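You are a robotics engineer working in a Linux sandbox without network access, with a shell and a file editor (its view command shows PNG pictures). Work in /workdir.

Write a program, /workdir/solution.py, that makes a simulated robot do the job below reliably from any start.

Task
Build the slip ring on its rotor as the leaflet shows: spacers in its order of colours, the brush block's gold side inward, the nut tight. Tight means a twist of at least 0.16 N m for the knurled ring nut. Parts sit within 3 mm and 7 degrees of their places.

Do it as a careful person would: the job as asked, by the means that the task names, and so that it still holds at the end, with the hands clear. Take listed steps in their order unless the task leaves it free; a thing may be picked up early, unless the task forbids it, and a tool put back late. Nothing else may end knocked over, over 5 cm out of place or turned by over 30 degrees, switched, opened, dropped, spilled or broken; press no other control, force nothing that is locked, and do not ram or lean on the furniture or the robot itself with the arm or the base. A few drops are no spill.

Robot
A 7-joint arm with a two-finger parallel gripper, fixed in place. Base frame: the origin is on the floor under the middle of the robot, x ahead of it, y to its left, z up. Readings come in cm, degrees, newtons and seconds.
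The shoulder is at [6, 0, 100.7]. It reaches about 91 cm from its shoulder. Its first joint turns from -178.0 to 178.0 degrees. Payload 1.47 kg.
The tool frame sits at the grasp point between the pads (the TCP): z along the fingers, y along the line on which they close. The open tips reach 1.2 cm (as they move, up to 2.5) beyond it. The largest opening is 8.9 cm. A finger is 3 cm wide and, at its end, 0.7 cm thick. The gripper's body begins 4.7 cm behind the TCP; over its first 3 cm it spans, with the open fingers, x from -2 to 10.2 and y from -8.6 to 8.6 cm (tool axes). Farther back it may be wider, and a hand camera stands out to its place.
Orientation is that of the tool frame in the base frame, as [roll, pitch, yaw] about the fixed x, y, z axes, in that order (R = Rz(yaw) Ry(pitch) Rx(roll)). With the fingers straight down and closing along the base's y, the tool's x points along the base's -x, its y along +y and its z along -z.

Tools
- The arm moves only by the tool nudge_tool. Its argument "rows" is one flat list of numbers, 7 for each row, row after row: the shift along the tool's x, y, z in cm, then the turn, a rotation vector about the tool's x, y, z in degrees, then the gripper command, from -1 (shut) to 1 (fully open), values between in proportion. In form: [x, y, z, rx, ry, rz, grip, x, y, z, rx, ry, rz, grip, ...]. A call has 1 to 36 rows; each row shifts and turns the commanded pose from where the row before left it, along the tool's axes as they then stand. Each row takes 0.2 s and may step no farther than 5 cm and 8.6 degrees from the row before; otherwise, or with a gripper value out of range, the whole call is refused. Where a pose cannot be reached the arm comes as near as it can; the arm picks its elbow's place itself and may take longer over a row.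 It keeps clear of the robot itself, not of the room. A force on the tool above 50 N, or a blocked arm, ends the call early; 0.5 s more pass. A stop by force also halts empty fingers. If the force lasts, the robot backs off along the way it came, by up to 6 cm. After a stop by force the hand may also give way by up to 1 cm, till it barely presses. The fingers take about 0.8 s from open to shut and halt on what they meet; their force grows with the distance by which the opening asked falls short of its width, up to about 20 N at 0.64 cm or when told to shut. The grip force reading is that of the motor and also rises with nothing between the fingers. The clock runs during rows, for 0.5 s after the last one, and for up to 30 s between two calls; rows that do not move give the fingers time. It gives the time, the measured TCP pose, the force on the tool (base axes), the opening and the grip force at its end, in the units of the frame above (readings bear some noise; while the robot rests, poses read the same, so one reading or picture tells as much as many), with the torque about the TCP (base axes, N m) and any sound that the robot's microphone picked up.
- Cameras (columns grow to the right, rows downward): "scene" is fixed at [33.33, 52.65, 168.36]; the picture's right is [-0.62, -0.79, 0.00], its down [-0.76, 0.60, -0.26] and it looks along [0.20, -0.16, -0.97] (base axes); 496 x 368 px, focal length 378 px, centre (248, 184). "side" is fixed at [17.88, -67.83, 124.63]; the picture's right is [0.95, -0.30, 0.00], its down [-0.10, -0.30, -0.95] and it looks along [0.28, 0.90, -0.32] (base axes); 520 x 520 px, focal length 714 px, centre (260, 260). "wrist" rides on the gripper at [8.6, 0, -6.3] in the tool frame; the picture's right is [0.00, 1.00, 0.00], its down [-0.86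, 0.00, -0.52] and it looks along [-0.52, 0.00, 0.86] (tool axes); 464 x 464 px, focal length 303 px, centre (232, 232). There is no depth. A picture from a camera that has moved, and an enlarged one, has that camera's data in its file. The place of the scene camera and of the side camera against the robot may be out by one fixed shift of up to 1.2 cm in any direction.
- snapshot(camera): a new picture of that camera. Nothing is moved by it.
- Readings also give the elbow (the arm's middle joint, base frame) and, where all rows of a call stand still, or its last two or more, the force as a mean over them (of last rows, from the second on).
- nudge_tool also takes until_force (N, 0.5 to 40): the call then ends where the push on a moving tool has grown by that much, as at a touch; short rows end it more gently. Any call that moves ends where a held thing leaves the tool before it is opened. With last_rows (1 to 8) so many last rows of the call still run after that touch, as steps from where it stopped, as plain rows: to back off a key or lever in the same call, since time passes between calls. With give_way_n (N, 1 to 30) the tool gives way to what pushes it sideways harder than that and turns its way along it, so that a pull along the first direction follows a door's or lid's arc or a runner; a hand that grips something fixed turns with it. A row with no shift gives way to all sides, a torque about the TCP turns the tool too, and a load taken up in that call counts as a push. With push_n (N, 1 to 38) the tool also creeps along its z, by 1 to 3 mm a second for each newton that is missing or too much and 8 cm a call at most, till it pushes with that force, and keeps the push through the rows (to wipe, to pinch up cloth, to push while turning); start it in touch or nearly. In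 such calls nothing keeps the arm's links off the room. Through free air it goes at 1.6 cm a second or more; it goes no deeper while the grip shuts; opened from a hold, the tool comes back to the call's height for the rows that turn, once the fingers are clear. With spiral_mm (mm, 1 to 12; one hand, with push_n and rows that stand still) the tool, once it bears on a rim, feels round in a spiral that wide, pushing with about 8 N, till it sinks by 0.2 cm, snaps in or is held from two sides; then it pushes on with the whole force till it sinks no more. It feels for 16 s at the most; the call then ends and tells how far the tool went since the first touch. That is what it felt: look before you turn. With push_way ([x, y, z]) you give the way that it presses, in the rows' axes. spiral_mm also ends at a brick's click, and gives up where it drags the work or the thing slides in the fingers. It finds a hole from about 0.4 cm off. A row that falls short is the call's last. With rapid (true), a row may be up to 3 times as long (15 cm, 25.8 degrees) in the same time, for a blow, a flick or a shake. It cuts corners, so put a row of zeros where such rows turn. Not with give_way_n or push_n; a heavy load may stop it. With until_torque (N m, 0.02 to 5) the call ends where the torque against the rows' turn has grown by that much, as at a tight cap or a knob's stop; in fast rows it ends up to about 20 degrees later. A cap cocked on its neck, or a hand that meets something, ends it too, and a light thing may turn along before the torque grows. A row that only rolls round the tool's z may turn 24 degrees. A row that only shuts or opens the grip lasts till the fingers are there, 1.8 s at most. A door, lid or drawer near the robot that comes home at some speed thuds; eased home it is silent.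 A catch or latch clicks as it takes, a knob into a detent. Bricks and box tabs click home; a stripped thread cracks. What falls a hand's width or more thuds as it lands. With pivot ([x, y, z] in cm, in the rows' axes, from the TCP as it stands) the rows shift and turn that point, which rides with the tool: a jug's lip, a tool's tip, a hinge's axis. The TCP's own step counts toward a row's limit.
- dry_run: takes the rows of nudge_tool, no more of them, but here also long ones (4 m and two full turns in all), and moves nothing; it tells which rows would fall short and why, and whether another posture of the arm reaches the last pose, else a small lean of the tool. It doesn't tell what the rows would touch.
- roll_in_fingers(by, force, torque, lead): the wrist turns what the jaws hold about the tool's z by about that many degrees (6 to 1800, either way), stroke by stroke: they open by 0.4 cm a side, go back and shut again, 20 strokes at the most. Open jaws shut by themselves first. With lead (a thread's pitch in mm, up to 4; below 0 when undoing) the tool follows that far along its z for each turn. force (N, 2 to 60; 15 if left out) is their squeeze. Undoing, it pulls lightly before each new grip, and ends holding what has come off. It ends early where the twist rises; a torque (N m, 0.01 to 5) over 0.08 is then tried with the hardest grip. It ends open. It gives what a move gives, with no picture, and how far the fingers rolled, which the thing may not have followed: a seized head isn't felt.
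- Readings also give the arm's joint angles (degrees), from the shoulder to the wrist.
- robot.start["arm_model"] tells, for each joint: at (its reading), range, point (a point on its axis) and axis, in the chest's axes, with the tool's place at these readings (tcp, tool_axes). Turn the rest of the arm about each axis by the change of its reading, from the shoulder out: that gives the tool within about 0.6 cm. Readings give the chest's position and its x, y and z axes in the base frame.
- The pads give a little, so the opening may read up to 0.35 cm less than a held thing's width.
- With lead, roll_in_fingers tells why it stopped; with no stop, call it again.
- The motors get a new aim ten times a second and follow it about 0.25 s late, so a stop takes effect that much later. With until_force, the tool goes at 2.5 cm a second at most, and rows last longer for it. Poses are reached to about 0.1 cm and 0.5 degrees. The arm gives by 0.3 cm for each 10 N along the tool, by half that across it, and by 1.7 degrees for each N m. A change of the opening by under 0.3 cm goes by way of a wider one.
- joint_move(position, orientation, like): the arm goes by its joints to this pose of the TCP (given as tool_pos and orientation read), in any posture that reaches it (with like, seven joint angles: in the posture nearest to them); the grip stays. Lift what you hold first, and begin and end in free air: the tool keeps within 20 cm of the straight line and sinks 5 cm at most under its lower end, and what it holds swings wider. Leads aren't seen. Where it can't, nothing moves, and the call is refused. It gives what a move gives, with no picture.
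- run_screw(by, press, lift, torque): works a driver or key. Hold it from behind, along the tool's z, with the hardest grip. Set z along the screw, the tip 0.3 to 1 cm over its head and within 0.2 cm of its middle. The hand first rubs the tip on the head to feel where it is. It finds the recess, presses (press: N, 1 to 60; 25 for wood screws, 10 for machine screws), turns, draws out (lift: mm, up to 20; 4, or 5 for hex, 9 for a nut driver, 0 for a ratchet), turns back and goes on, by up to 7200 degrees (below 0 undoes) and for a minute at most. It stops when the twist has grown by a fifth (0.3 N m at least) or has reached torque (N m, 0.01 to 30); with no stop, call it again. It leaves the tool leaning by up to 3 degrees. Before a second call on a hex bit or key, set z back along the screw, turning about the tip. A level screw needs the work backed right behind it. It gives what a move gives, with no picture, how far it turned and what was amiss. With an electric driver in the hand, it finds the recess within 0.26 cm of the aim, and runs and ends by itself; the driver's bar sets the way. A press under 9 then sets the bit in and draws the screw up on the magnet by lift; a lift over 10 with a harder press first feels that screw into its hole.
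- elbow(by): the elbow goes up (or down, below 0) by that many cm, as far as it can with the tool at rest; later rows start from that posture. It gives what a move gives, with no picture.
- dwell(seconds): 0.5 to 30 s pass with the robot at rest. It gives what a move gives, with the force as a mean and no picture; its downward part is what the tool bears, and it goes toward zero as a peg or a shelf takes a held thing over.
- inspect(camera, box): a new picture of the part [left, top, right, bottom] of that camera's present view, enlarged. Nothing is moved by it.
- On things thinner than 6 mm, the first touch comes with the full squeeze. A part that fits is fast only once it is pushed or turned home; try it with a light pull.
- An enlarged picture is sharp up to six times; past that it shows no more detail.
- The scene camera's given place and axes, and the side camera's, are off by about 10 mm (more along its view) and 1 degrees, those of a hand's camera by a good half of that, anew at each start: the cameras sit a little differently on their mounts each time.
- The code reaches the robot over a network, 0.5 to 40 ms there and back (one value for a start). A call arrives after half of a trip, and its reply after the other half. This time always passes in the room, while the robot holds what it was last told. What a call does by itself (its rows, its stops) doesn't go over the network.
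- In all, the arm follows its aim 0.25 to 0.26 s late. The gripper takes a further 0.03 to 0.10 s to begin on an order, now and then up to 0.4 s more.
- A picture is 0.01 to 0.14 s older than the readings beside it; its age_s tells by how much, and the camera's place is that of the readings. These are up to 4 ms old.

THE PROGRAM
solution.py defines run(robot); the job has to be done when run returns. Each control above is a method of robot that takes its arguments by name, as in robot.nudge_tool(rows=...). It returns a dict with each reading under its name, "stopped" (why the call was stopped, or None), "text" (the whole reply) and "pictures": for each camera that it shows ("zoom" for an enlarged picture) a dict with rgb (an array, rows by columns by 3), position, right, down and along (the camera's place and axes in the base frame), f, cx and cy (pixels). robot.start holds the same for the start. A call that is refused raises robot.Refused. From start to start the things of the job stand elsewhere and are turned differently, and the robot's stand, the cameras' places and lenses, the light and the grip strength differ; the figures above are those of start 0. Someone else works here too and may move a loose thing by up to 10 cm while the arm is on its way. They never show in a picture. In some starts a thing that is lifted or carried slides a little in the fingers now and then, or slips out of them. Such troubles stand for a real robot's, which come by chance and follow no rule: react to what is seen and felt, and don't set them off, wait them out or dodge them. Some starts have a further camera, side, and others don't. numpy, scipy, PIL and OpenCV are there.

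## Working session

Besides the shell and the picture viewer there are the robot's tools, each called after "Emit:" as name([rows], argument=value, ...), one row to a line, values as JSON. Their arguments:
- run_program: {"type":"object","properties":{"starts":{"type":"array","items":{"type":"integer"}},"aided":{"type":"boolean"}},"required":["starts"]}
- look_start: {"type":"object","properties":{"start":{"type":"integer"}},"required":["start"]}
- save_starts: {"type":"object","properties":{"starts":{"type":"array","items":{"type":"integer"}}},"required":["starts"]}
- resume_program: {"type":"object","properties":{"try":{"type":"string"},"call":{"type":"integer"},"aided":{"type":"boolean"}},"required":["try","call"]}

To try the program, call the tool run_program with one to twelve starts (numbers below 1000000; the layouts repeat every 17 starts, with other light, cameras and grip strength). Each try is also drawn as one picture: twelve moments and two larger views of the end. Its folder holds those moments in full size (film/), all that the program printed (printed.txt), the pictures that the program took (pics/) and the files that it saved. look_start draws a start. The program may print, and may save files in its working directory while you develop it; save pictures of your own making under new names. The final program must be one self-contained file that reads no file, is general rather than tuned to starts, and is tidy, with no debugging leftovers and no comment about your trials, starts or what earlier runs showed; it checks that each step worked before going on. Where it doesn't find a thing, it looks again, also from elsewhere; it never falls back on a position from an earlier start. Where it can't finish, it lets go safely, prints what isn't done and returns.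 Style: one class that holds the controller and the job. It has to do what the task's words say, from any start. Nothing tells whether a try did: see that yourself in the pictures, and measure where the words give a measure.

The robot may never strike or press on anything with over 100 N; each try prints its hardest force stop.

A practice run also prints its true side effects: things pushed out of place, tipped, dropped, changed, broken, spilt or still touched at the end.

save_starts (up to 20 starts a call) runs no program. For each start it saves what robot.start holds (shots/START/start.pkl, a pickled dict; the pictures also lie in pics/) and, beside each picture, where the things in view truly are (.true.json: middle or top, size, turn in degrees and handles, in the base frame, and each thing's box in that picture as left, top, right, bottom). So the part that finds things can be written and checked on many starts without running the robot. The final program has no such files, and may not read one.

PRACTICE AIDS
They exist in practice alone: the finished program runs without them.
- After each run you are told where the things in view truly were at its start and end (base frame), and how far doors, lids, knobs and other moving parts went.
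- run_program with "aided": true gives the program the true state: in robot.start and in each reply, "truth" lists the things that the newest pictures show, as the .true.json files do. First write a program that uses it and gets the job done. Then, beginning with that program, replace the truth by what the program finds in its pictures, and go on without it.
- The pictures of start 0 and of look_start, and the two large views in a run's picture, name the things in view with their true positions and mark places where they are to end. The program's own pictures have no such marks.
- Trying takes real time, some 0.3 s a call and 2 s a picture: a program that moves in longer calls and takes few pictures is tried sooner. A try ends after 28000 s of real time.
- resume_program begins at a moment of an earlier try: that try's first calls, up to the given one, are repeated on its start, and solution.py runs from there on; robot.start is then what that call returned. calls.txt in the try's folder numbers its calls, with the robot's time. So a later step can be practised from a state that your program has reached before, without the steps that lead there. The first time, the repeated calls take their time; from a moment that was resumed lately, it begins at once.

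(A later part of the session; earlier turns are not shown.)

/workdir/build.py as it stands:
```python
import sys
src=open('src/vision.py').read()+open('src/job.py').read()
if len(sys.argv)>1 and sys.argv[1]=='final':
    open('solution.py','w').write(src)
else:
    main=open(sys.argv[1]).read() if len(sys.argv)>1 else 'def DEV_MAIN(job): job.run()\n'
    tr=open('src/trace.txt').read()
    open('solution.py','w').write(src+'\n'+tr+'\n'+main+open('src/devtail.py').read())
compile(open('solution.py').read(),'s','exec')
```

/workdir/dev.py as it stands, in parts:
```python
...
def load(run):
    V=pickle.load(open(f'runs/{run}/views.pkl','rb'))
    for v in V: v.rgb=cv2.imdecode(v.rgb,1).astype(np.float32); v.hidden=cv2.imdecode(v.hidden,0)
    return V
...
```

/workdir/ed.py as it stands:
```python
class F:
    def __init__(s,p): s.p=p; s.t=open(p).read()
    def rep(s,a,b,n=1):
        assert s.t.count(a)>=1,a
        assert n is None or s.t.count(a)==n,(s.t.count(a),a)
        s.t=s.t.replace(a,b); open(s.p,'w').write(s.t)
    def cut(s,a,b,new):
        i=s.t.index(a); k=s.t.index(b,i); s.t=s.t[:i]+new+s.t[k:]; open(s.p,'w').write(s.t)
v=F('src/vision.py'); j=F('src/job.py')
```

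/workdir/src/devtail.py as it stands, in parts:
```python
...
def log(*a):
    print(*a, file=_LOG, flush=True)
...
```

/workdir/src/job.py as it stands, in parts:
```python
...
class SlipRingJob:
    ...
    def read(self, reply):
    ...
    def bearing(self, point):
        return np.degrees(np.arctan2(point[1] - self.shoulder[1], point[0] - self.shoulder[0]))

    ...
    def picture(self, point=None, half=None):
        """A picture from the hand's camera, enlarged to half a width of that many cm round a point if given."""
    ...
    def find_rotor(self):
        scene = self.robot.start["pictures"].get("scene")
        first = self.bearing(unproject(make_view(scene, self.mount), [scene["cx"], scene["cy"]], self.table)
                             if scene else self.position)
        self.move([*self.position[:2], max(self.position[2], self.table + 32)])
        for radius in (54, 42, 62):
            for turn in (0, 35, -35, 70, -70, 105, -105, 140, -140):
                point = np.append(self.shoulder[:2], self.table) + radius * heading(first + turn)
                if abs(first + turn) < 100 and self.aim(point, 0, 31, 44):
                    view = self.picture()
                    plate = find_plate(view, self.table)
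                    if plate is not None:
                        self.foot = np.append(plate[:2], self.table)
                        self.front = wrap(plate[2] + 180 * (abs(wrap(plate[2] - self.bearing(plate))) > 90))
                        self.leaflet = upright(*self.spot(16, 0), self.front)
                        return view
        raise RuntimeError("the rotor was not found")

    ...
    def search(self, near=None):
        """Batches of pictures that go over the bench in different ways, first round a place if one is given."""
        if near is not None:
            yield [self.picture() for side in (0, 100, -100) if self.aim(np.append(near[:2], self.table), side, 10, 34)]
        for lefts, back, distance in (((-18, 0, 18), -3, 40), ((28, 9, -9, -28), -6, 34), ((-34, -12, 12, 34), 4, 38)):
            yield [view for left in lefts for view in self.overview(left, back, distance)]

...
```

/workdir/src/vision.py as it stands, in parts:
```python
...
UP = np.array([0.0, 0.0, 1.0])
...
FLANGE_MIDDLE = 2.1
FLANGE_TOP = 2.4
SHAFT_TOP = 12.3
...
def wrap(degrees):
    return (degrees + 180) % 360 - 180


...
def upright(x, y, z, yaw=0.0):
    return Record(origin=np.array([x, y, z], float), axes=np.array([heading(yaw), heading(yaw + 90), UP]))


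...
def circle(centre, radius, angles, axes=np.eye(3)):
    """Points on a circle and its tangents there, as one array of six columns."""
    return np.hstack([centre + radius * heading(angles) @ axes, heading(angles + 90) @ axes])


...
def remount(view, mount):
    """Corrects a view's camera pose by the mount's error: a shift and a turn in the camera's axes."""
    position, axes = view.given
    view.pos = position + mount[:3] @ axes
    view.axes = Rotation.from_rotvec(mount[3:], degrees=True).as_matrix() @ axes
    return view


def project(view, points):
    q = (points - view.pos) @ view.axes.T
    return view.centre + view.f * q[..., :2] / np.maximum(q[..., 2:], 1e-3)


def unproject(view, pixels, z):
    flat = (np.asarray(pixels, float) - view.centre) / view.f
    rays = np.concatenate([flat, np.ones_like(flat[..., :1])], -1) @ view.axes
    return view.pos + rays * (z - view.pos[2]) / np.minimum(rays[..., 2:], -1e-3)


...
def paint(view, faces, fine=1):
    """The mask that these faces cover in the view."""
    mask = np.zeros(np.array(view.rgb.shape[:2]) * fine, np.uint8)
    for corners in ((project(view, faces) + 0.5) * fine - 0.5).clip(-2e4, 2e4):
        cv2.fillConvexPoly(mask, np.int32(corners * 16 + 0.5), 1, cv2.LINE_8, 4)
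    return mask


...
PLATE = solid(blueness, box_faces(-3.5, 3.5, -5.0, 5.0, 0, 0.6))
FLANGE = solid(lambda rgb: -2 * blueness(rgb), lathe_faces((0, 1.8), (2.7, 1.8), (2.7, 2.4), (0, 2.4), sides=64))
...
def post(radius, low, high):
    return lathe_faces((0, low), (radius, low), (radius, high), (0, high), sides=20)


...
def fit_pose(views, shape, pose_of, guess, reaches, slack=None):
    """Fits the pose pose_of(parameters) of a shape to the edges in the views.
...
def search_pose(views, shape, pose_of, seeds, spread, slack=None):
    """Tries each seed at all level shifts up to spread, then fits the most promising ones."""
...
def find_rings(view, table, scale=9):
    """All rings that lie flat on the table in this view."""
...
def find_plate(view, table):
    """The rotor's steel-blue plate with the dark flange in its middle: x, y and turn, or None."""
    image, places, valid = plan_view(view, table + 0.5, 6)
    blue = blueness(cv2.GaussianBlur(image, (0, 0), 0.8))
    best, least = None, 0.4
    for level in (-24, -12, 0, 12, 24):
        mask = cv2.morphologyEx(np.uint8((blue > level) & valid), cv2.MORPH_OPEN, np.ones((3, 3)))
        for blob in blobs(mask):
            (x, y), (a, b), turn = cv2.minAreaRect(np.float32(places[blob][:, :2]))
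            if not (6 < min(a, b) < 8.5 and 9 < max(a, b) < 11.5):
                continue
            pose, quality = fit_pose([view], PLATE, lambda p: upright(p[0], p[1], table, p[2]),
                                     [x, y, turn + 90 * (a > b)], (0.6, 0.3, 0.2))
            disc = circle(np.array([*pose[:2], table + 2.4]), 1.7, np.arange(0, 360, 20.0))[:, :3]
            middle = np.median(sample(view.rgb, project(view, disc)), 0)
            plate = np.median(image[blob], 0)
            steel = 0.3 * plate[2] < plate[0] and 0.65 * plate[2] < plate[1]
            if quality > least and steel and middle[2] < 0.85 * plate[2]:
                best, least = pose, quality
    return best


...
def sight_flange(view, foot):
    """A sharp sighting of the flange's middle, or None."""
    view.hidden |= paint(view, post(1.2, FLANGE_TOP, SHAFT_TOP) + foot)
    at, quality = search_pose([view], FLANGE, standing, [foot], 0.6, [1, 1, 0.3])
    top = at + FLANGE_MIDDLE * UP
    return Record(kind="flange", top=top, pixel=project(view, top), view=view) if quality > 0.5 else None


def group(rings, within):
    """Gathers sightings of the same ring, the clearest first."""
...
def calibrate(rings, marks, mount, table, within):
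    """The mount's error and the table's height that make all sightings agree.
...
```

```bash
cd /workdir && ls runs/031_start416; grep -h "^END" runs/0{25,26,28,29,31}*/log.txt -A2 | grep -o "mount \[[^]]*\]" | sed 's/mount//' | tr -d '[]' | python3 -c "
import sys,numpy as np
a=np.array([[float(x) for x in l.split()] for l in sys.stdin]); a=a[np.abs(a).sum(1)>0]
np.set_printoptions(precision=2,suppress=True); print(len(a)); print(a.std(0)); print(a.min(0)); print(a.max(0)); print(np.sort(a[:,2]))"; cat t_cal2.py | head -40; cat src/devtail.py
```

```text
calls.txt
film
film.png
log.txt
pics
printed.txt
solution.py
views.pkl
55
[0.35 0.36 0.54 0.3  0.34 0.28]
[-0.77 -0.81 -1.23 -0.83 -0.89 -0.5 ]
[0.82 0.96 1.14 0.66 0.93 0.75]
[-1.23 -1.22 -1.17 -0.78 -0.78 -0.78 -0.77 -0.75 -0.69 -0.66 -0.63 -0.57
 -0.52 -0.52 -0.52 -0.49 -0.42 -0.42 -0.41 -0.41 -0.36 -0.33 -0.28 -0.24
 -0.19 -0.17 -0.16 -0.16 -0.11 -0.1  -0.08 -0.08  0.02  0.02  0.03  0.07
  0.12  0.16  0.2   0.22  0.24  0.25  0.26  0.27  0.41  0.47  0.5   0.55
  0.55  0.56  0.58  0.6   0.61  1.05  1.14]
from t_rings import *
np.set_printoptions(precision=3,suppress=True,linewidth=200)
for s in sys.argv[1:]:
    d=pickle.load(open(f'data/{s}.pkl','rb')); TR=truth_rings(d['T']); mount,table=d['mount'],d['table']
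    V=[make_view(pic,mount) for tag,pic,*_ in d['D'] if tag in('scan','over','cal')]
    R=[r for v in V for r in find_rings(v,table) if r.score>0.55]
    O=[]
    for r in R:
        e=[np.linalg.norm(r.top[:2]-c[:2]) for k,c in TR]; j=int(np.argmin(e))
        if e[j]<0.6 and TR[j][0]==r.kind: O.append((r,j))
    print(s,len(O),' '.join(f"{TR[j][0]}:{np.round(np.median([r.top[:2] for r,i in O if i==j],0)-TR[j][1][:2],2)}" for j in sorted({j for r,j in O})))
    for free in ([],[6],[6,7],[6,7,8]):
        def res(q):
            p=np.zeros(9); p[list(range(6))+free]=q; out=[]
            for r,j in O:
                v=remount(r.view,p[:6]); P=np.append(TR[j][1][:2],74+RINGS[r.kind][1]+p[6]); x=(P-v.pos)@v.axes.T; m=x[:2]/x[2]; m=m*(1+p[7]+p[8]*m@m)
                out.append((m-(r.pixel-v.centre)/v.f)*x[2])
            return np.ravel(out)
        f=least_squares(res,np.zeros(6+len(free)),loss='soft_l1',f_scale=0.05); print('   ',f.x,np.std(f.fun))


# ---- development wrapper
import pickle, time, os, traceback, sys
np.set_printoptions(precision=2, suppress=True, linewidth=200)
_LOG = open("log.txt", "w")
_N = [0]
_VIEWS = []
def log(*a):
    print(*a, file=_LOG, flush=True)
class Proxy:
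    def __init__(s, r): s._r = r; s.start = r.start; s.Refused = r.Refused
    def __getattr__(s, name):
        def call(**kw):
            r = getattr(s._r, name)(**kw); _N[0] += 1
            if name in ("snapshot", "inspect"):
                log(f"  #{_N[0]} {name} view{len(_VIEWS)}")
            else:
                o = {k: v for k, v in kw.items() if k != "rows"}
                extra = [l for l in r["text"].split("\n") if l.split(":")[0] not in ("t", "tool_pos", "orientation", "wrist_force", "mean force", "ft_torque", "finger_gap", "grasp_force", "joint angles", "elbow", "chest position", "chest axes", "joints allow a turn about the tool's z of")]
                log(f"  #{_N[0]} {name[:5]} n{len(kw.get('rows', [])) // 7} {o or ''} t{r.get('t')} {r.get('tool_pos')} {r.get('orientation')} F{r.get('mean force', r.get('wrist_force'))} gap{r.get('finger_gap')} j{[round(j) for j in r.get('joint angles', [])]}", *extra)
            return r
        return call
def short(v):
    if isinstance(v, Record): return "<" + " ".join(f"{k}={short(x)}" for k, x in vars(v).items() if k in ("kind", "at", "order", "top")) + ">"
    if isinstance(v, (list, tuple)): return "(" + ", ".join(short(x) for x in v[:5]) + ")"
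    if isinstance(v, (float, np.floating)): return f"{v:.2f}"
    if callable(v): return v.__name__
    return str(v)
def trace(owner, name, args=True):
    f = getattr(owner, name) if owner else globals()[name]
    def g(*a, **k):
        r = f(*a, **k)
        log(f"{name}({', '.join(short(x) for x in a[bool(owner):][:2]) if args else ''}) -> {short(r)}")
        return r
    setattr(owner, name, g) if owner else globals().__setitem__(name, g)
_picture = SlipRingJob.picture
def picture(self, *a, **k):
    v = _picture(self, *a, **k); v.n = len(_VIEWS); v.marks = []
    v.state = dict(position=self.position, axes=self.axes, gap=self.gap, call=_N[0], foot=self.foot, front=self.front, stack=self.stack, held=self.held and Record(**vars(self.held)))
    _VIEWS.append(v); return v
SlipRingJob.picture = picture
_fit = fit_pose
def fit_pose(views, shape, pose_of, guess, reaches, slack=None):
    x, q = _fit(views, shape, pose_of, guess, reaches, slack)
    if len(x) > 2 or reaches[-1] < 0.06:
        for v in views:
            v.marks.append((q, posed(shape.outline(v, pose_of(x))[0], pose_of(x))[:, :3].astype(np.float32)))
    return x, q
_see = SlipRingJob.see_held
def see_held(self, *a):
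    o, t, s = self.held.origin, self.held.tilt, self.held.spin; n = len(_VIEWS); r = _see(self, *a)
    log("HELD", self.held.thing.kind, r, self.held.origin, "moved", self.held.origin - o, f"tilt {self.held.tilt:.1f} ({self.held.tilt - t:+.1f}) spin {self.held.spin - s:+.1f} looks {len(_VIEWS) - n} q {max([m[0] for v in _VIEWS[n:] for m in v.marks] + [0]):.2f}")
    return r
SlipRingJob.see_held = see_held
_notice = SlipRingJob.notice
def notice(self, views):
    n = len(self.things); _notice(self, views)
    if len(self.things) > n: log("NEW", "; ".join(f"{t.kind} {t.at[:2]} {t.score:.1f}" for t in self.things[n:]))
SlipRingJob.notice = notice
for n in TRACE_M.split():
    if hasattr(SlipRingJob, n): trace(SlipRingJob, n)
for n in TRACE_F.split():
    if n in globals(): trace(None, n, False)
_turn = SlipRingJob.housing_turn
def housing_turn(self):
    log(f"HOUSING TURN {wrap(self.housing[3] - self.front - 180):.1f}"); return _turn(self)
SlipRingJob.housing_turn = housing_turn
def run(robot):
    job = SlipRingJob(Proxy(robot)); t0 = time.time()
    try:
        DEV_MAIN(job)
    except Exception:
        log(traceback.format_exc()); print(traceback.format_exc()[-120:])
    log("END foot", job.foot, "front", job.front, "leaflet", job.leaflet, "mount", job.mount, "real", round(time.time() - t0), "cpu", round(time.process_time()))
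    for v in _VIEWS: v.rgb = cv2.imencode(".png", v.rgb.astype(np.uint8))[1]; v.hidden = cv2.imencode(".png", v.hidden)[1]
    pickle.dump(_VIEWS, open("views.pkl", "wb"))
```

```bash
cd /workdir && cat > e2.py <<'EOF'
from ed import *
v.rep('''"""The rotor's steel-blue plate with the dark flange in its middle: x, y and turn, or None."""''',
      '''"""The rotor's steel-blue plate with the dark flange in its middle: its x, y, z and turn, or None."""''')
v.rep('''            if not (6 < min(a, b) < 8.5 and 9 < max(a, b) < 11.5):
                continue
            pose, quality = fit_pose([view], PLATE, lambda p: upright(p[0], p[1], table, p[2]),
                                     [x, y, turn + 90 * (a > b)], (0.6, 0.3, 0.2))
            disc = circle(np.array([*pose[:2], table + 2.4]), 1.7, np.arange(0, 360, 20.0))[:, :3]
''','''            if not (5.8 < min(a, b) < 8.8 and 8.6 < max(a, b) < 12):
                continue
            pose, quality = fit_pose([view], PLATE, standing, [x, y, table, turn + 90 * (a > b)],
                                     (0.6, 0.5, 0.3, 0.2), [2, 2, 1, 20])
            disc = circle(pose[:3] + FLANGE_TOP * UP, 1.7, np.arange(0, 360, 20.0))[:, :3]
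''')
v.rep('''    """A sharp sighting of the flange's middle, or None."""
    view.hidden |= paint(view, post(1.2, FLANGE_TOP, SHAFT_TOP) + foot)
    at, quality = search_pose([view], FLANGE, standing, [foot], 0.6, [1, 1, 0.3])
''','''    """A sharp sighting of the flange's middle, or None. Its distance from the camera is only roughly known."""
    view.hidden |= paint(view, post(1.2, FLANGE_TOP, SHAFT_TOP) + foot)
    ray = foot + FLANGE_MIDDLE * UP - view.pos
    seeds = foot + np.outer([0, 0.03, -0.03, 0.06, -0.06], ray)
    at, quality = search_pose([view], FLANGE, standing, seeds, 0.6, [1, 1, 1])
''')
j.rep('''                        self.foot = np.append(plate[:2], self.table)
                        self.front = wrap(plate[2] + 180 * (abs(wrap(plate[2] - self.bearing(plate))) > 90))
''','''                        self.foot = unproject(view, project(view, plate[:3]), self.table)
                        self.front = wrap(plate[3] + 180 * (abs(wrap(plate[3] - self.bearing(plate))) > 90))
''')
j.rep('''                foot = np.append(plate[:2], self.table)
                marks += filter(None, [sight_flange(self.picture(foot + FLANGE_MIDDLE * UP, 4.6), foot)])
''','''                marks += filter(None, [sight_flange(self.picture(plate[:3] + FLANGE_MIDDLE * UP, 4.6), plate[:3])])
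''')
EOF
python3 e2.py
cat > t_cal3.py <<'EOF'
from dev import *
import re,glob,os
from multiprocessing import Pool
def one(a):
    run,extra=a
    V=load(run); txt=open(f'runs/{run}/log.txt').read()
    lines=txt.split('\n'); snaps=[]; pairs=[]
    for l in lines:
        m=re.match(r'\s+#\d+ (snapshot|inspect) view(\d+)',l)
        if l.startswith('read_leaflet') : break
        if m:
            i=int(m.group(2))
            if m.group(1)=='snapshot': snaps.append(i)
            elif snaps and snaps[-1]==i-1: pairs.append((i-1,i))
    # drop the leaflet's view
    n=max([b for a,b in pairs])
    for v in V[:n+1]:
        p,ax=v.given; ax2=Rotation.from_rotvec(extra[3:],degrees=True).as_matrix()@ax
        v.given=(p+np.array(extra[:3])@ax,ax2); remount(v,np.zeros(6))
    table=74.; mount=np.zeros(6); marks=[]; views=[V[i] for i in snaps if i<pairs[0][0]]
    first=find_plate(V[snaps[0]],table); out=[]; ok=None
    for a,b in pairs:
        views.append(V[a]); pl=find_plate(V[a],table)
        if pl is None: out.append('-'); continue
        V[b].hidden[:]=0
        m=sight_flange(V[b],pl[:3]); out.append('x' if m is None else f'{m.top[2]-FLANGE_MIDDLE-74:+.1f}')
        if m is not None: marks.append(m)
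        if len(marks)>=5:
            for within in (2.4,0.5):
                rings=[r for v in views for r in find_rings(v,table)]
                mount,foot,miss=calibrate(rings,marks,mount,table,within); table=foot[2]
                for v in views+[m.view for m in marks]: remount(v,mount)
            if (miss<0.08).sum()>=5: ok=(mount,foot,miss.max()); break
    e=re.search(r'END foot \[([^]]*)\]',txt); e=np.array([float(x) for x in e.group(1).split()])
    return f"{run} {extra} {first is not None} {' '.join(out)} "+('FAIL' if ok is None else f"mount {ok[0].round(2)} dfoot {(ok[1]-e).round(2)} miss {ok[2]:.3f}")
if __name__=='__main__':
    runs=sorted(os.path.basename(r) for p in sys.argv[1].split(',') for r in glob.glob(f'runs/{p}*') if os.path.exists(r+'/views.pkl'))
    extras=eval(sys.argv[2]) if len(sys.argv)>2 else [(0,0,0,0,0,0)]
    with Pool(4) as P:
        for r in P.imap(one,[(r,e) for r in runs for e in extras]): print(r)
EOF
nproc; time OMP_NUM_THREADS=1 python3 t_cal3.py 031,029
```

```text
2
029_start401 (0, 0, 0, 0, 0, 0) True -1.4 -1.3 -1.2 -1.4 -1.3 mount [-0.04 -0.01 -1.18  0.38 -0.14  0.01] dfoot [ 0. -0.  0.] miss 0.031
029_start402 (0, 0, 0, 0, 0, 0) True +0.0 +0.1 +0.0 +0.0 -0.0 mount [ 0.12  0.13  0.24 -0.29  0.14  0.26] dfoot [ 0.  0. -0.] miss 0.054
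029_start403 (0, 0, 0, 0, 0, 0) True -0.1 +0.1 +0.2 +0.1 +0.2 mount [ 0.35 -0.28  0.2  -0.07  0.07  0.01] dfoot [-0.    0.    0.01] miss 0.046
029_start404 (0, 0, 0, 0, 0, 0) True -0.1 +0.0 +0.0 +0.0 +0.1 mount [ 0.23 -0.31  0.12 -0.07 -0.33  0.18] dfoot [-0. -0. -0.] miss 0.026
029_start405 (0, 0, 0, 0, 0, 0) True -0.8 -0.6 -0.7 -0.7 -0.9 mount [ 0.01  0.59 -0.09 -0.06 -0.37 -0.08] dfoot [-0.  0.  0.] miss 0.029
029_start406 (0, 0, 0, 0, 0, 0) True +0.7 +0.5 +0.1 +0.5 +0.3 mount [ 0.13  0.2   1.05  0.24 -0.19  0.54] dfoot [-0.  0.  0.] miss 0.028
029_start407 (0, 0, 0, 0, 0, 0) True -0.1 +0.1 -0.1 +0.0 -0.1 mount [ 0.57 -0.28  0.5   0.53  0.71 -0.01] dfoot [ 0.  0. -0.] miss 0.032
029_start408 (0, 0, 0, 0, 0, 0) True -0.4 -0.6 -0.6 -0.5 -0.6 mount [-0.63  0.4  -0.16  0.03 -0.7   0.52] dfoot [-0.  0.  0.] miss 0.056
029_start409 (0, 0, 0, 0, 0, 0) True -0.9 -0.6 -0.5 -0.7 -0.6 mount [-0.25 -0.28 -0.52  0.07  0.15 -0.3 ] dfoot [-0.  0.  0.] miss 0.020
029_start410 (0, 0, 0, 0, 0, 0) True -1.1 -0.6 -0.4 -0.6 -0.5 mount [ 0.52 -0.39 -0.57  0.04 -0.08 -0.25] dfoot [-0. -0. -0.] miss 0.057
029_start411 (0, 0, 0, 0, 0, 0) True +0.2 +0.2 +0.0 +0.2 +0.0 mount [ 0.54  0.13  0.56  0.04 -0.31  0.66] dfoot [-0. -0. -0.] miss 0.028
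029_start412 (0, 0, 0, 0, 0, 0) True -0.3 -0.1 -0.1 -0.2 -0.2 mount [ 0.82 -0.11  0.02 -0.09  0.24  0.09] dfoot [-0. -0.  0.] miss 0.018
031_start413 (0, 0, 0, 0, 0, 0) True -0.3 -0.1 -0.0 -0.2 -0.1 mount [ 0.08 -0.14 -0.1  -0.18 -0.25 -0.18] dfoot [-0.  0. -0.] miss 0.041
031_start414 (0, 0, 0, 0, 0, 0) True -0.8 -0.7 -0.7 -0.8 -0.8 mount [-0.53  0.07 -0.67  0.02  0.19  0.25] dfoot [ 0.    0.01 -0.  ] miss 0.025
031_start415 (0, 0, 0, 0, 0, 0) True -0.3 -0.2 -0.3 -0.2 -0.3 mount [-0.17  0.26  0.16 -0.04 -0.04 -0.11] dfoot [-0.  0. -0.] miss 0.038
031_start416 (0, 0, 0, 0, 0, 0) True -2.4 -2.2 -1.7 -2.1 -2.0 mount [-0.36 -0.08 -2.13  0.37 -0.03  0.03] dfoot [-0.12 -0.24  0.03] miss 0.011
031_start417 (0, 0, 0, 0, 0, 0) True -0.3 -0.4 -0.6 -0.4 -0.5 mount [ 0.41  0.34  0.08  0.15 -0.2  -0.1 ] dfoot [ 0. -0. -0.] miss 0.035
031_start421 (0, 0, 0, 0, 0, 0) True -0.5 -0.7 -0.9 -0.7 -0.9 mount [-0.13  0.61 -0.17  0.28  0.1  -0.12] dfoot [ 0. -0.  0.] miss 0.018
031_start423 (0, 0, 0, 0, 0, 0) True -1.2 -0.9 -0.7 -0.9 -0.9 mount [ 0.07 -0.08 -0.74 -0.05  0.24 -0.13] dfoot [ 0. -0. -0.] miss 0.023
031_start427 (0, 0, 0, 0, 0, 0) True -1.0 -0.9 -0.8 -1.0 -0.9 mount [-0.3   0.25 -0.77 -0.01 -0.89  0.39] dfoot [-0. -0. -0.] miss 0.039
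031_start429 (0, 0, 0, 0, 0, 0) True -1.2 -1.1 -0.9 -1.1 -1.0 mount [ 0.1   0.29 -0.78 -0.27 -0.36  0.25] dfoot [ 0. -0. -0.] miss 0.023
031_start444 (0, 0, 0, 0, 0, 0) True -0.9 -0.5 -0.2 -0.6 -0.5 mount [ 0.41 -0.31 -0.69 -0.28  0.3   0.14] dfoot [-0.  0. -0.] miss 0.014
031_start446 (0, 0, 0, 0, 0, 0) True -0.5 -0.2 -0.1 -0.2 -0.2 mount [ 0.52 -0.45 -0.12  0.31  0.82 -0.1 ] dfoot [ 0.  0. -0.] miss 0.029
031_start463 (0, 0, 0, 0, 0, 0) True -0.9 -0.8 -0.8 -0.9 -0.9 mount [ 0.16  0.45 -0.64 -0.29  0.01  0.51] dfoot [ 0.01 -0.   -0.  ] miss 0.026
real	3m37.964s
user	5m48.771s
sys	0m16.723s
```

```bash
cd /workdir && sed -i 's/Pool(4)/Pool(2)/' t_cal3.py && time OMP_NUM_THREADS=1 python3 t_cal3.py 029_start402,029_start404,029_start411,031_start413,031_start415,031_start446 "[(0,0,2.6,0,0,0),(0,0,-2.6,0,0,0),(1.6,0,0,0,1.2,0),(-1.6,0,0,0,-1.2,0),(0,1.6,1,-1.2,0,1.2),(0,-1.6,-1,1.2,0,-1.2),(1.2,1.2,0,1.2,-1.2,1),]"
```

```text
029_start402 (0, 0, 2.6, 0, 0, 0) True -2.6 -2.2 -1.6 -2.2 -2.0 mount [ 0.11  0.13 -2.36 -0.29  0.14  0.27] dfoot [ 0.  0. -0.] miss 0.053
029_start402 (0, 0, -2.6, 0, 0, 0) True +2.6 +2.3 +1.6 +2.3 +1.9 mount [ 0.11  0.15  2.83 -0.31  0.13  0.28] dfoot [0. 0. 0.] miss 0.056
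029_start402 (1.6, 0, 0, 0, 1.2, 0) True +0.1 +0.1 +0.0 +0.0 -0.0 mount [-1.48  0.14  0.28 -0.3  -1.06  0.27] dfoot [ 0. -0. -0.] miss 0.051
029_start402 (-1.6, 0, 0, 0, -1.2, 0) True +0.0 +0.1 +0.0 +0.0 -0.0 mount [ 1.7   0.13  0.28 -0.29  1.33  0.26] dfoot [ 0.    0.01 -0.01] miss 0.055
029_start402 (0, 1.6, 1, -1.2, 0, 1.2) True -0.8 -0.3 +0.1 -0.3 -0.3 mount [ 0.14 -1.45 -0.74  0.88  0.14 -0.94] dfoot [0.   0.   0.02] miss 0.055
029_start402 (0, -1.6, -1, 1.2, 0, -1.2) True +0.9 +0.4 -0.0 +0.4 +0.2 mount [ 0.14  1.7   1.28 -1.49  0.13  1.47] dfoot [ 0.    0.   -0.02] miss 0.055
029_start402 (1.2, 1.2, 0, 1.2, -1.2, 1) True +0.3 +1.0 +1.6 +1.0 +1.3 mount [-1.07 -1.12  0.2  -1.45  1.34 -0.74] dfoot [ 0.    0.   -0.02] miss 0.054
029_start404 (0, 0, 2.6, 0, 0, 0) True -2.7 -2.2 -1.6 -2.2 -1.8 mount [ 0.25 -0.31 -2.48 -0.08 -0.3   0.16] dfoot [-0. -0.  0.] miss 0.023
029_start404 (0, 0, -2.6, 0, 0, 0) True +2.5 +2.3 +1.7 +2.3 +2.1 mount [ 0.23 -0.31  2.72 -0.08 -0.33  0.18] dfoot [-0. -0. -0.] miss 0.026
029_start404 (1.6, 0, 0, 0, 1.2, 0) True -0.1 +0.1 +0.1 +0.1 +0.1 mount [-1.37 -0.31  0.14 -0.07 -1.52  0.18] dfoot [ 0. -0. -0.] miss 0.019
029_start404 (-1.6, 0, 0, 0, -1.2, 0) True -0.1 +0.0 +0.0 +0.0 +0.1 mount [ 1.84 -0.31  0.16 -0.09  0.89  0.19] dfoot [-0.  0. -0.] miss 0.035
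029_start404 (0, 1.6, 1, -1.2, 0, 1.2) True -1.0 -0.4 +0.2 -0.3 -0.1 mount [ 0.27 -1.9  -0.87  1.1  -0.32 -1.01] dfoot [ 0.   -0.01  0.03] miss 0.023
029_start404 (0, -1.6, -1, 1.2, 0, -1.2) True +0.8 +0.4 +0.0 +0.4 +0.4 mount [ 0.26  1.24  1.15 -1.26 -0.33  1.38] dfoot [-0.   -0.   -0.02] miss 0.023
029_start404 (1.2, 1.2, 0, 1.2, -1.2, 1) True +0.1 +1.0 +1.6 +1.0 +1.5 mount [-0.94 -1.53  0.07 -1.28  0.89 -0.83] dfoot [-0.01 -0.    0.  ] miss 0.018
029_start411 (0, 0, 2.6, 0, 0, 0) True -2.3 -2.0 -1.6 -2.0 -1.9 mount [ 0.53  0.12 -2.03  0.05 -0.32  0.66] dfoot [ 0. -0. -0.] miss 0.027
029_start411 (0, 0, -2.6, 0, 0, 0) True +2.8 +2.4 +1.7 +2.4 +2.0 mount [ 0.54  0.13  3.15  0.04 -0.3   0.67] dfoot [ 0.   -0.   -0.01] miss 0.029
029_start411 (1.6, 0, 0, 0, 1.2, 0) True +0.3 +0.2 +0.1 +0.2 +0.1 mount [-1.04  0.12  0.59  0.06 -1.5   0.66] dfoot [ 0. -0. -0.] miss 0.030
029_start411 (-1.6, 0, 0, 0, -1.2, 0) True +0.2 +0.2 +0.0 +0.2 +0.1 mount [2.12 0.13 0.6  0.03 0.88 0.66] dfoot [-0.   -0.01  0.  ] miss 0.023
029_start411 (0, 1.6, 1, -1.2, 0, 1.2) True -0.6 -0.1 +0.2 -0.2 -0.2 mount [ 0.57 -1.48 -0.41  1.26 -0.31 -0.54] dfoot [0.   0.   0.03] miss 0.041
029_start411 (0, -1.6, -1, 1.2, 0, -1.2) True +1.2 +0.6 -0.1 +0.5 +0.3 mount [ 0.57  1.67  1.6  -1.15 -0.32  1.85] dfoot [-0.   -0.   -0.03] miss 0.033
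029_start411 (1.2, 1.2, 0, 1.2, -1.2, 1) True +0.5 +1.2 +1.5 +1.1 +1.4 mount [-0.65 -1.1   0.53 -1.15  0.88 -0.34] dfoot [-0.   -0.   -0.02] miss 0.030
031_start413 (0, 0, 2.6, 0, 0, 0) True -2.9 -2.3 -1.6 -2.4 -2.1 mount [ 0.08 -0.11 -2.71 -0.23 -0.26 -0.18] dfoot [-0.   -0.    0.01] miss 0.034
031_start413 (0, 0, -2.6, 0, 0, 0) True +2.3 +2.1 +1.6 +2.0 +1.9 mount [ 0.09 -0.14  2.5  -0.18 -0.24 -0.18] dfoot [-0. -0. -0.] miss 0.040
031_start413 (1.6, 0, 0, 0, 1.2, 0) True -0.3 -0.1 +0.1 -0.2 -0.1 mount [-1.52 -0.15 -0.07 -0.18 -1.45 -0.16] dfoot [-0.  0. -0.] miss 0.050
031_start413 (-1.6, 0, 0, 0, -1.2, 0) True -0.3 -0.1 -0.0 -0.2 -0.1 mount [ 1.68 -0.14 -0.07 -0.18  0.95 -0.18] dfoot [-0. -0. -0.] miss 0.039
031_start413 (0, 1.6, 1, -1.2, 0, 1.2) True -1.2 -0.5 +0.1 -0.5 -0.4 mount [ 0.13 -1.77 -1.06  1.03 -0.24 -1.37] dfoot [-0.    0.01  0.02] miss 0.063
031_start413 (0, -1.6, -1, 1.2, 0, -1.2) True +0.6 +0.3 +0.0 +0.2 +0.2 mount [ 0.11  1.44  0.94 -1.39 -0.25  1.03] dfoot [-0.   -0.   -0.01] miss 0.033
031_start413 (1.2, 1.2, 0, 1.2, -1.2, 1) True -0.1 +0.9 +1.6 +0.8 +1.2 mount [-1.09 -1.36 -0.13 -1.38  0.96 -1.18] dfoot [-0.   -0.   -0.01] miss 0.040
031_start415 (0, 0, 2.6, 0, 0, 0) True -2.8 -2.5 -1.9 -2.4 -2.3 mount [-0.18  0.27 -2.43 -0.05 -0.07 -0.11] dfoot [-0. -0. -0.] miss 0.039
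031_start415 (0, 0, -2.6, 0, 0, 0) True +2.3 +2.0 +1.3 +2.0 +1.6 mount [-0.19  0.28  2.77 -0.07 -0.08 -0.09] dfoot [-0. -0. -0.] miss 0.040
031_start415 (1.6, 0, 0, 0, 1.2, 0) True -0.2 -0.2 -0.3 -0.2 -0.4 mount [-1.76  0.26  0.2  -0.04 -1.25 -0.12] dfoot [-0. -0.  0.] miss 0.041
031_start415 (-1.6, 0, 0, 0, -1.2, 0) True -0.2 -0.2 -0.3 -0.2 -0.3 mount [ 1.43  0.26  0.19 -0.03  1.15 -0.12] dfoot [-0.    0.   -0.01] miss 0.034
031_start415 (0, 1.6, 1, -1.2, 0, 1.2) True -1.1 -0.6 -0.2 -0.6 -0.7 mount [-0.15 -1.34 -0.82  1.14 -0.07 -1.3 ] dfoot [ 0.   -0.    0.03] miss 0.053
031_start415 (0, -1.6, -1, 1.2, 0, -1.2) True +0.7 +0.1 -0.3 +0.1 -0.1 mount [-0.14  1.83  1.22 -1.23 -0.07  1.1 ] dfoot [-0.   -0.   -0.02] miss 0.037
031_start415 (1.2, 1.2, 0, 1.2, -1.2, 1) True -0.0 +0.8 +1.2 +0.7 +1.1 mount [-1.37 -1.    0.13 -1.18  1.12 -1.12] dfoot [-0.01  0.   -0.02] miss 0.033
031_start446 (0, 0, 2.6, 0, 0, 0) True -3.1 -2.4 -1.7 -2.4 -2.1 mount [ 0.52 -0.45 -2.72  0.29  0.83 -0.09] dfoot [ 0.  0. -0.] miss 0.030
031_start446 (0, 0, -2.6, 0, 0, 0) True +2.0 +2.0 +1.5 +2.1 +1.8 mount [ 0.52 -0.45  2.49  0.29  0.82 -0.09] dfoot [ 0.  0. -0.] miss 0.029
031_start446 (1.6, 0, 0, 0, 1.2, 0) True -0.5 -0.2 -0.1 -0.2 -0.2 mount [-1.08 -0.45 -0.09  0.29 -0.38 -0.1 ] dfoot [ 0.  0. -0.] miss 0.022
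031_start446 (-1.6, 0, 0, 0, -1.2, 0) True -0.5 -0.1 -0.1 -0.1 -0.1 mount [ 2.12 -0.46 -0.06  0.32  2.03 -0.09] dfoot [ 0.  0. -0.] miss 0.033
031_start446 (0, 1.6, 1, -1.2, 0, 1.2) True -1.4 -0.6 -0.1 -0.5 -0.5 mount [ 0.55 -2.05 -1.07  1.48  0.82 -1.31] dfoot [0.01 0.01 0.02] miss 0.019
031_start446 (0, -1.6, -1, 1.2, 0, -1.2) True +0.4 +0.2 -0.1 +0.2 +0.2 mount [ 0.54  1.11  0.91 -0.88  0.82  1.12] dfoot [ 0.    0.   -0.02] miss 0.033
031_start446 (1.2, 1.2, 0, 1.2, -1.2, 1) True -0.3 +0.8 +1.5 +0.8 +1.2 mount [-0.65 -1.68 -0.15 -0.88  2.03 -1.08] dfoot [ 0.    0.   -0.03] miss 0.032
real	5m55.499s
user	9m43.331s
sys	0m22.455s
```

```bash
cd /workdir && python3 build.py && python3 -c "import ast;ast.parse(open('solution.py').read())"
```

```text
(no output)
```

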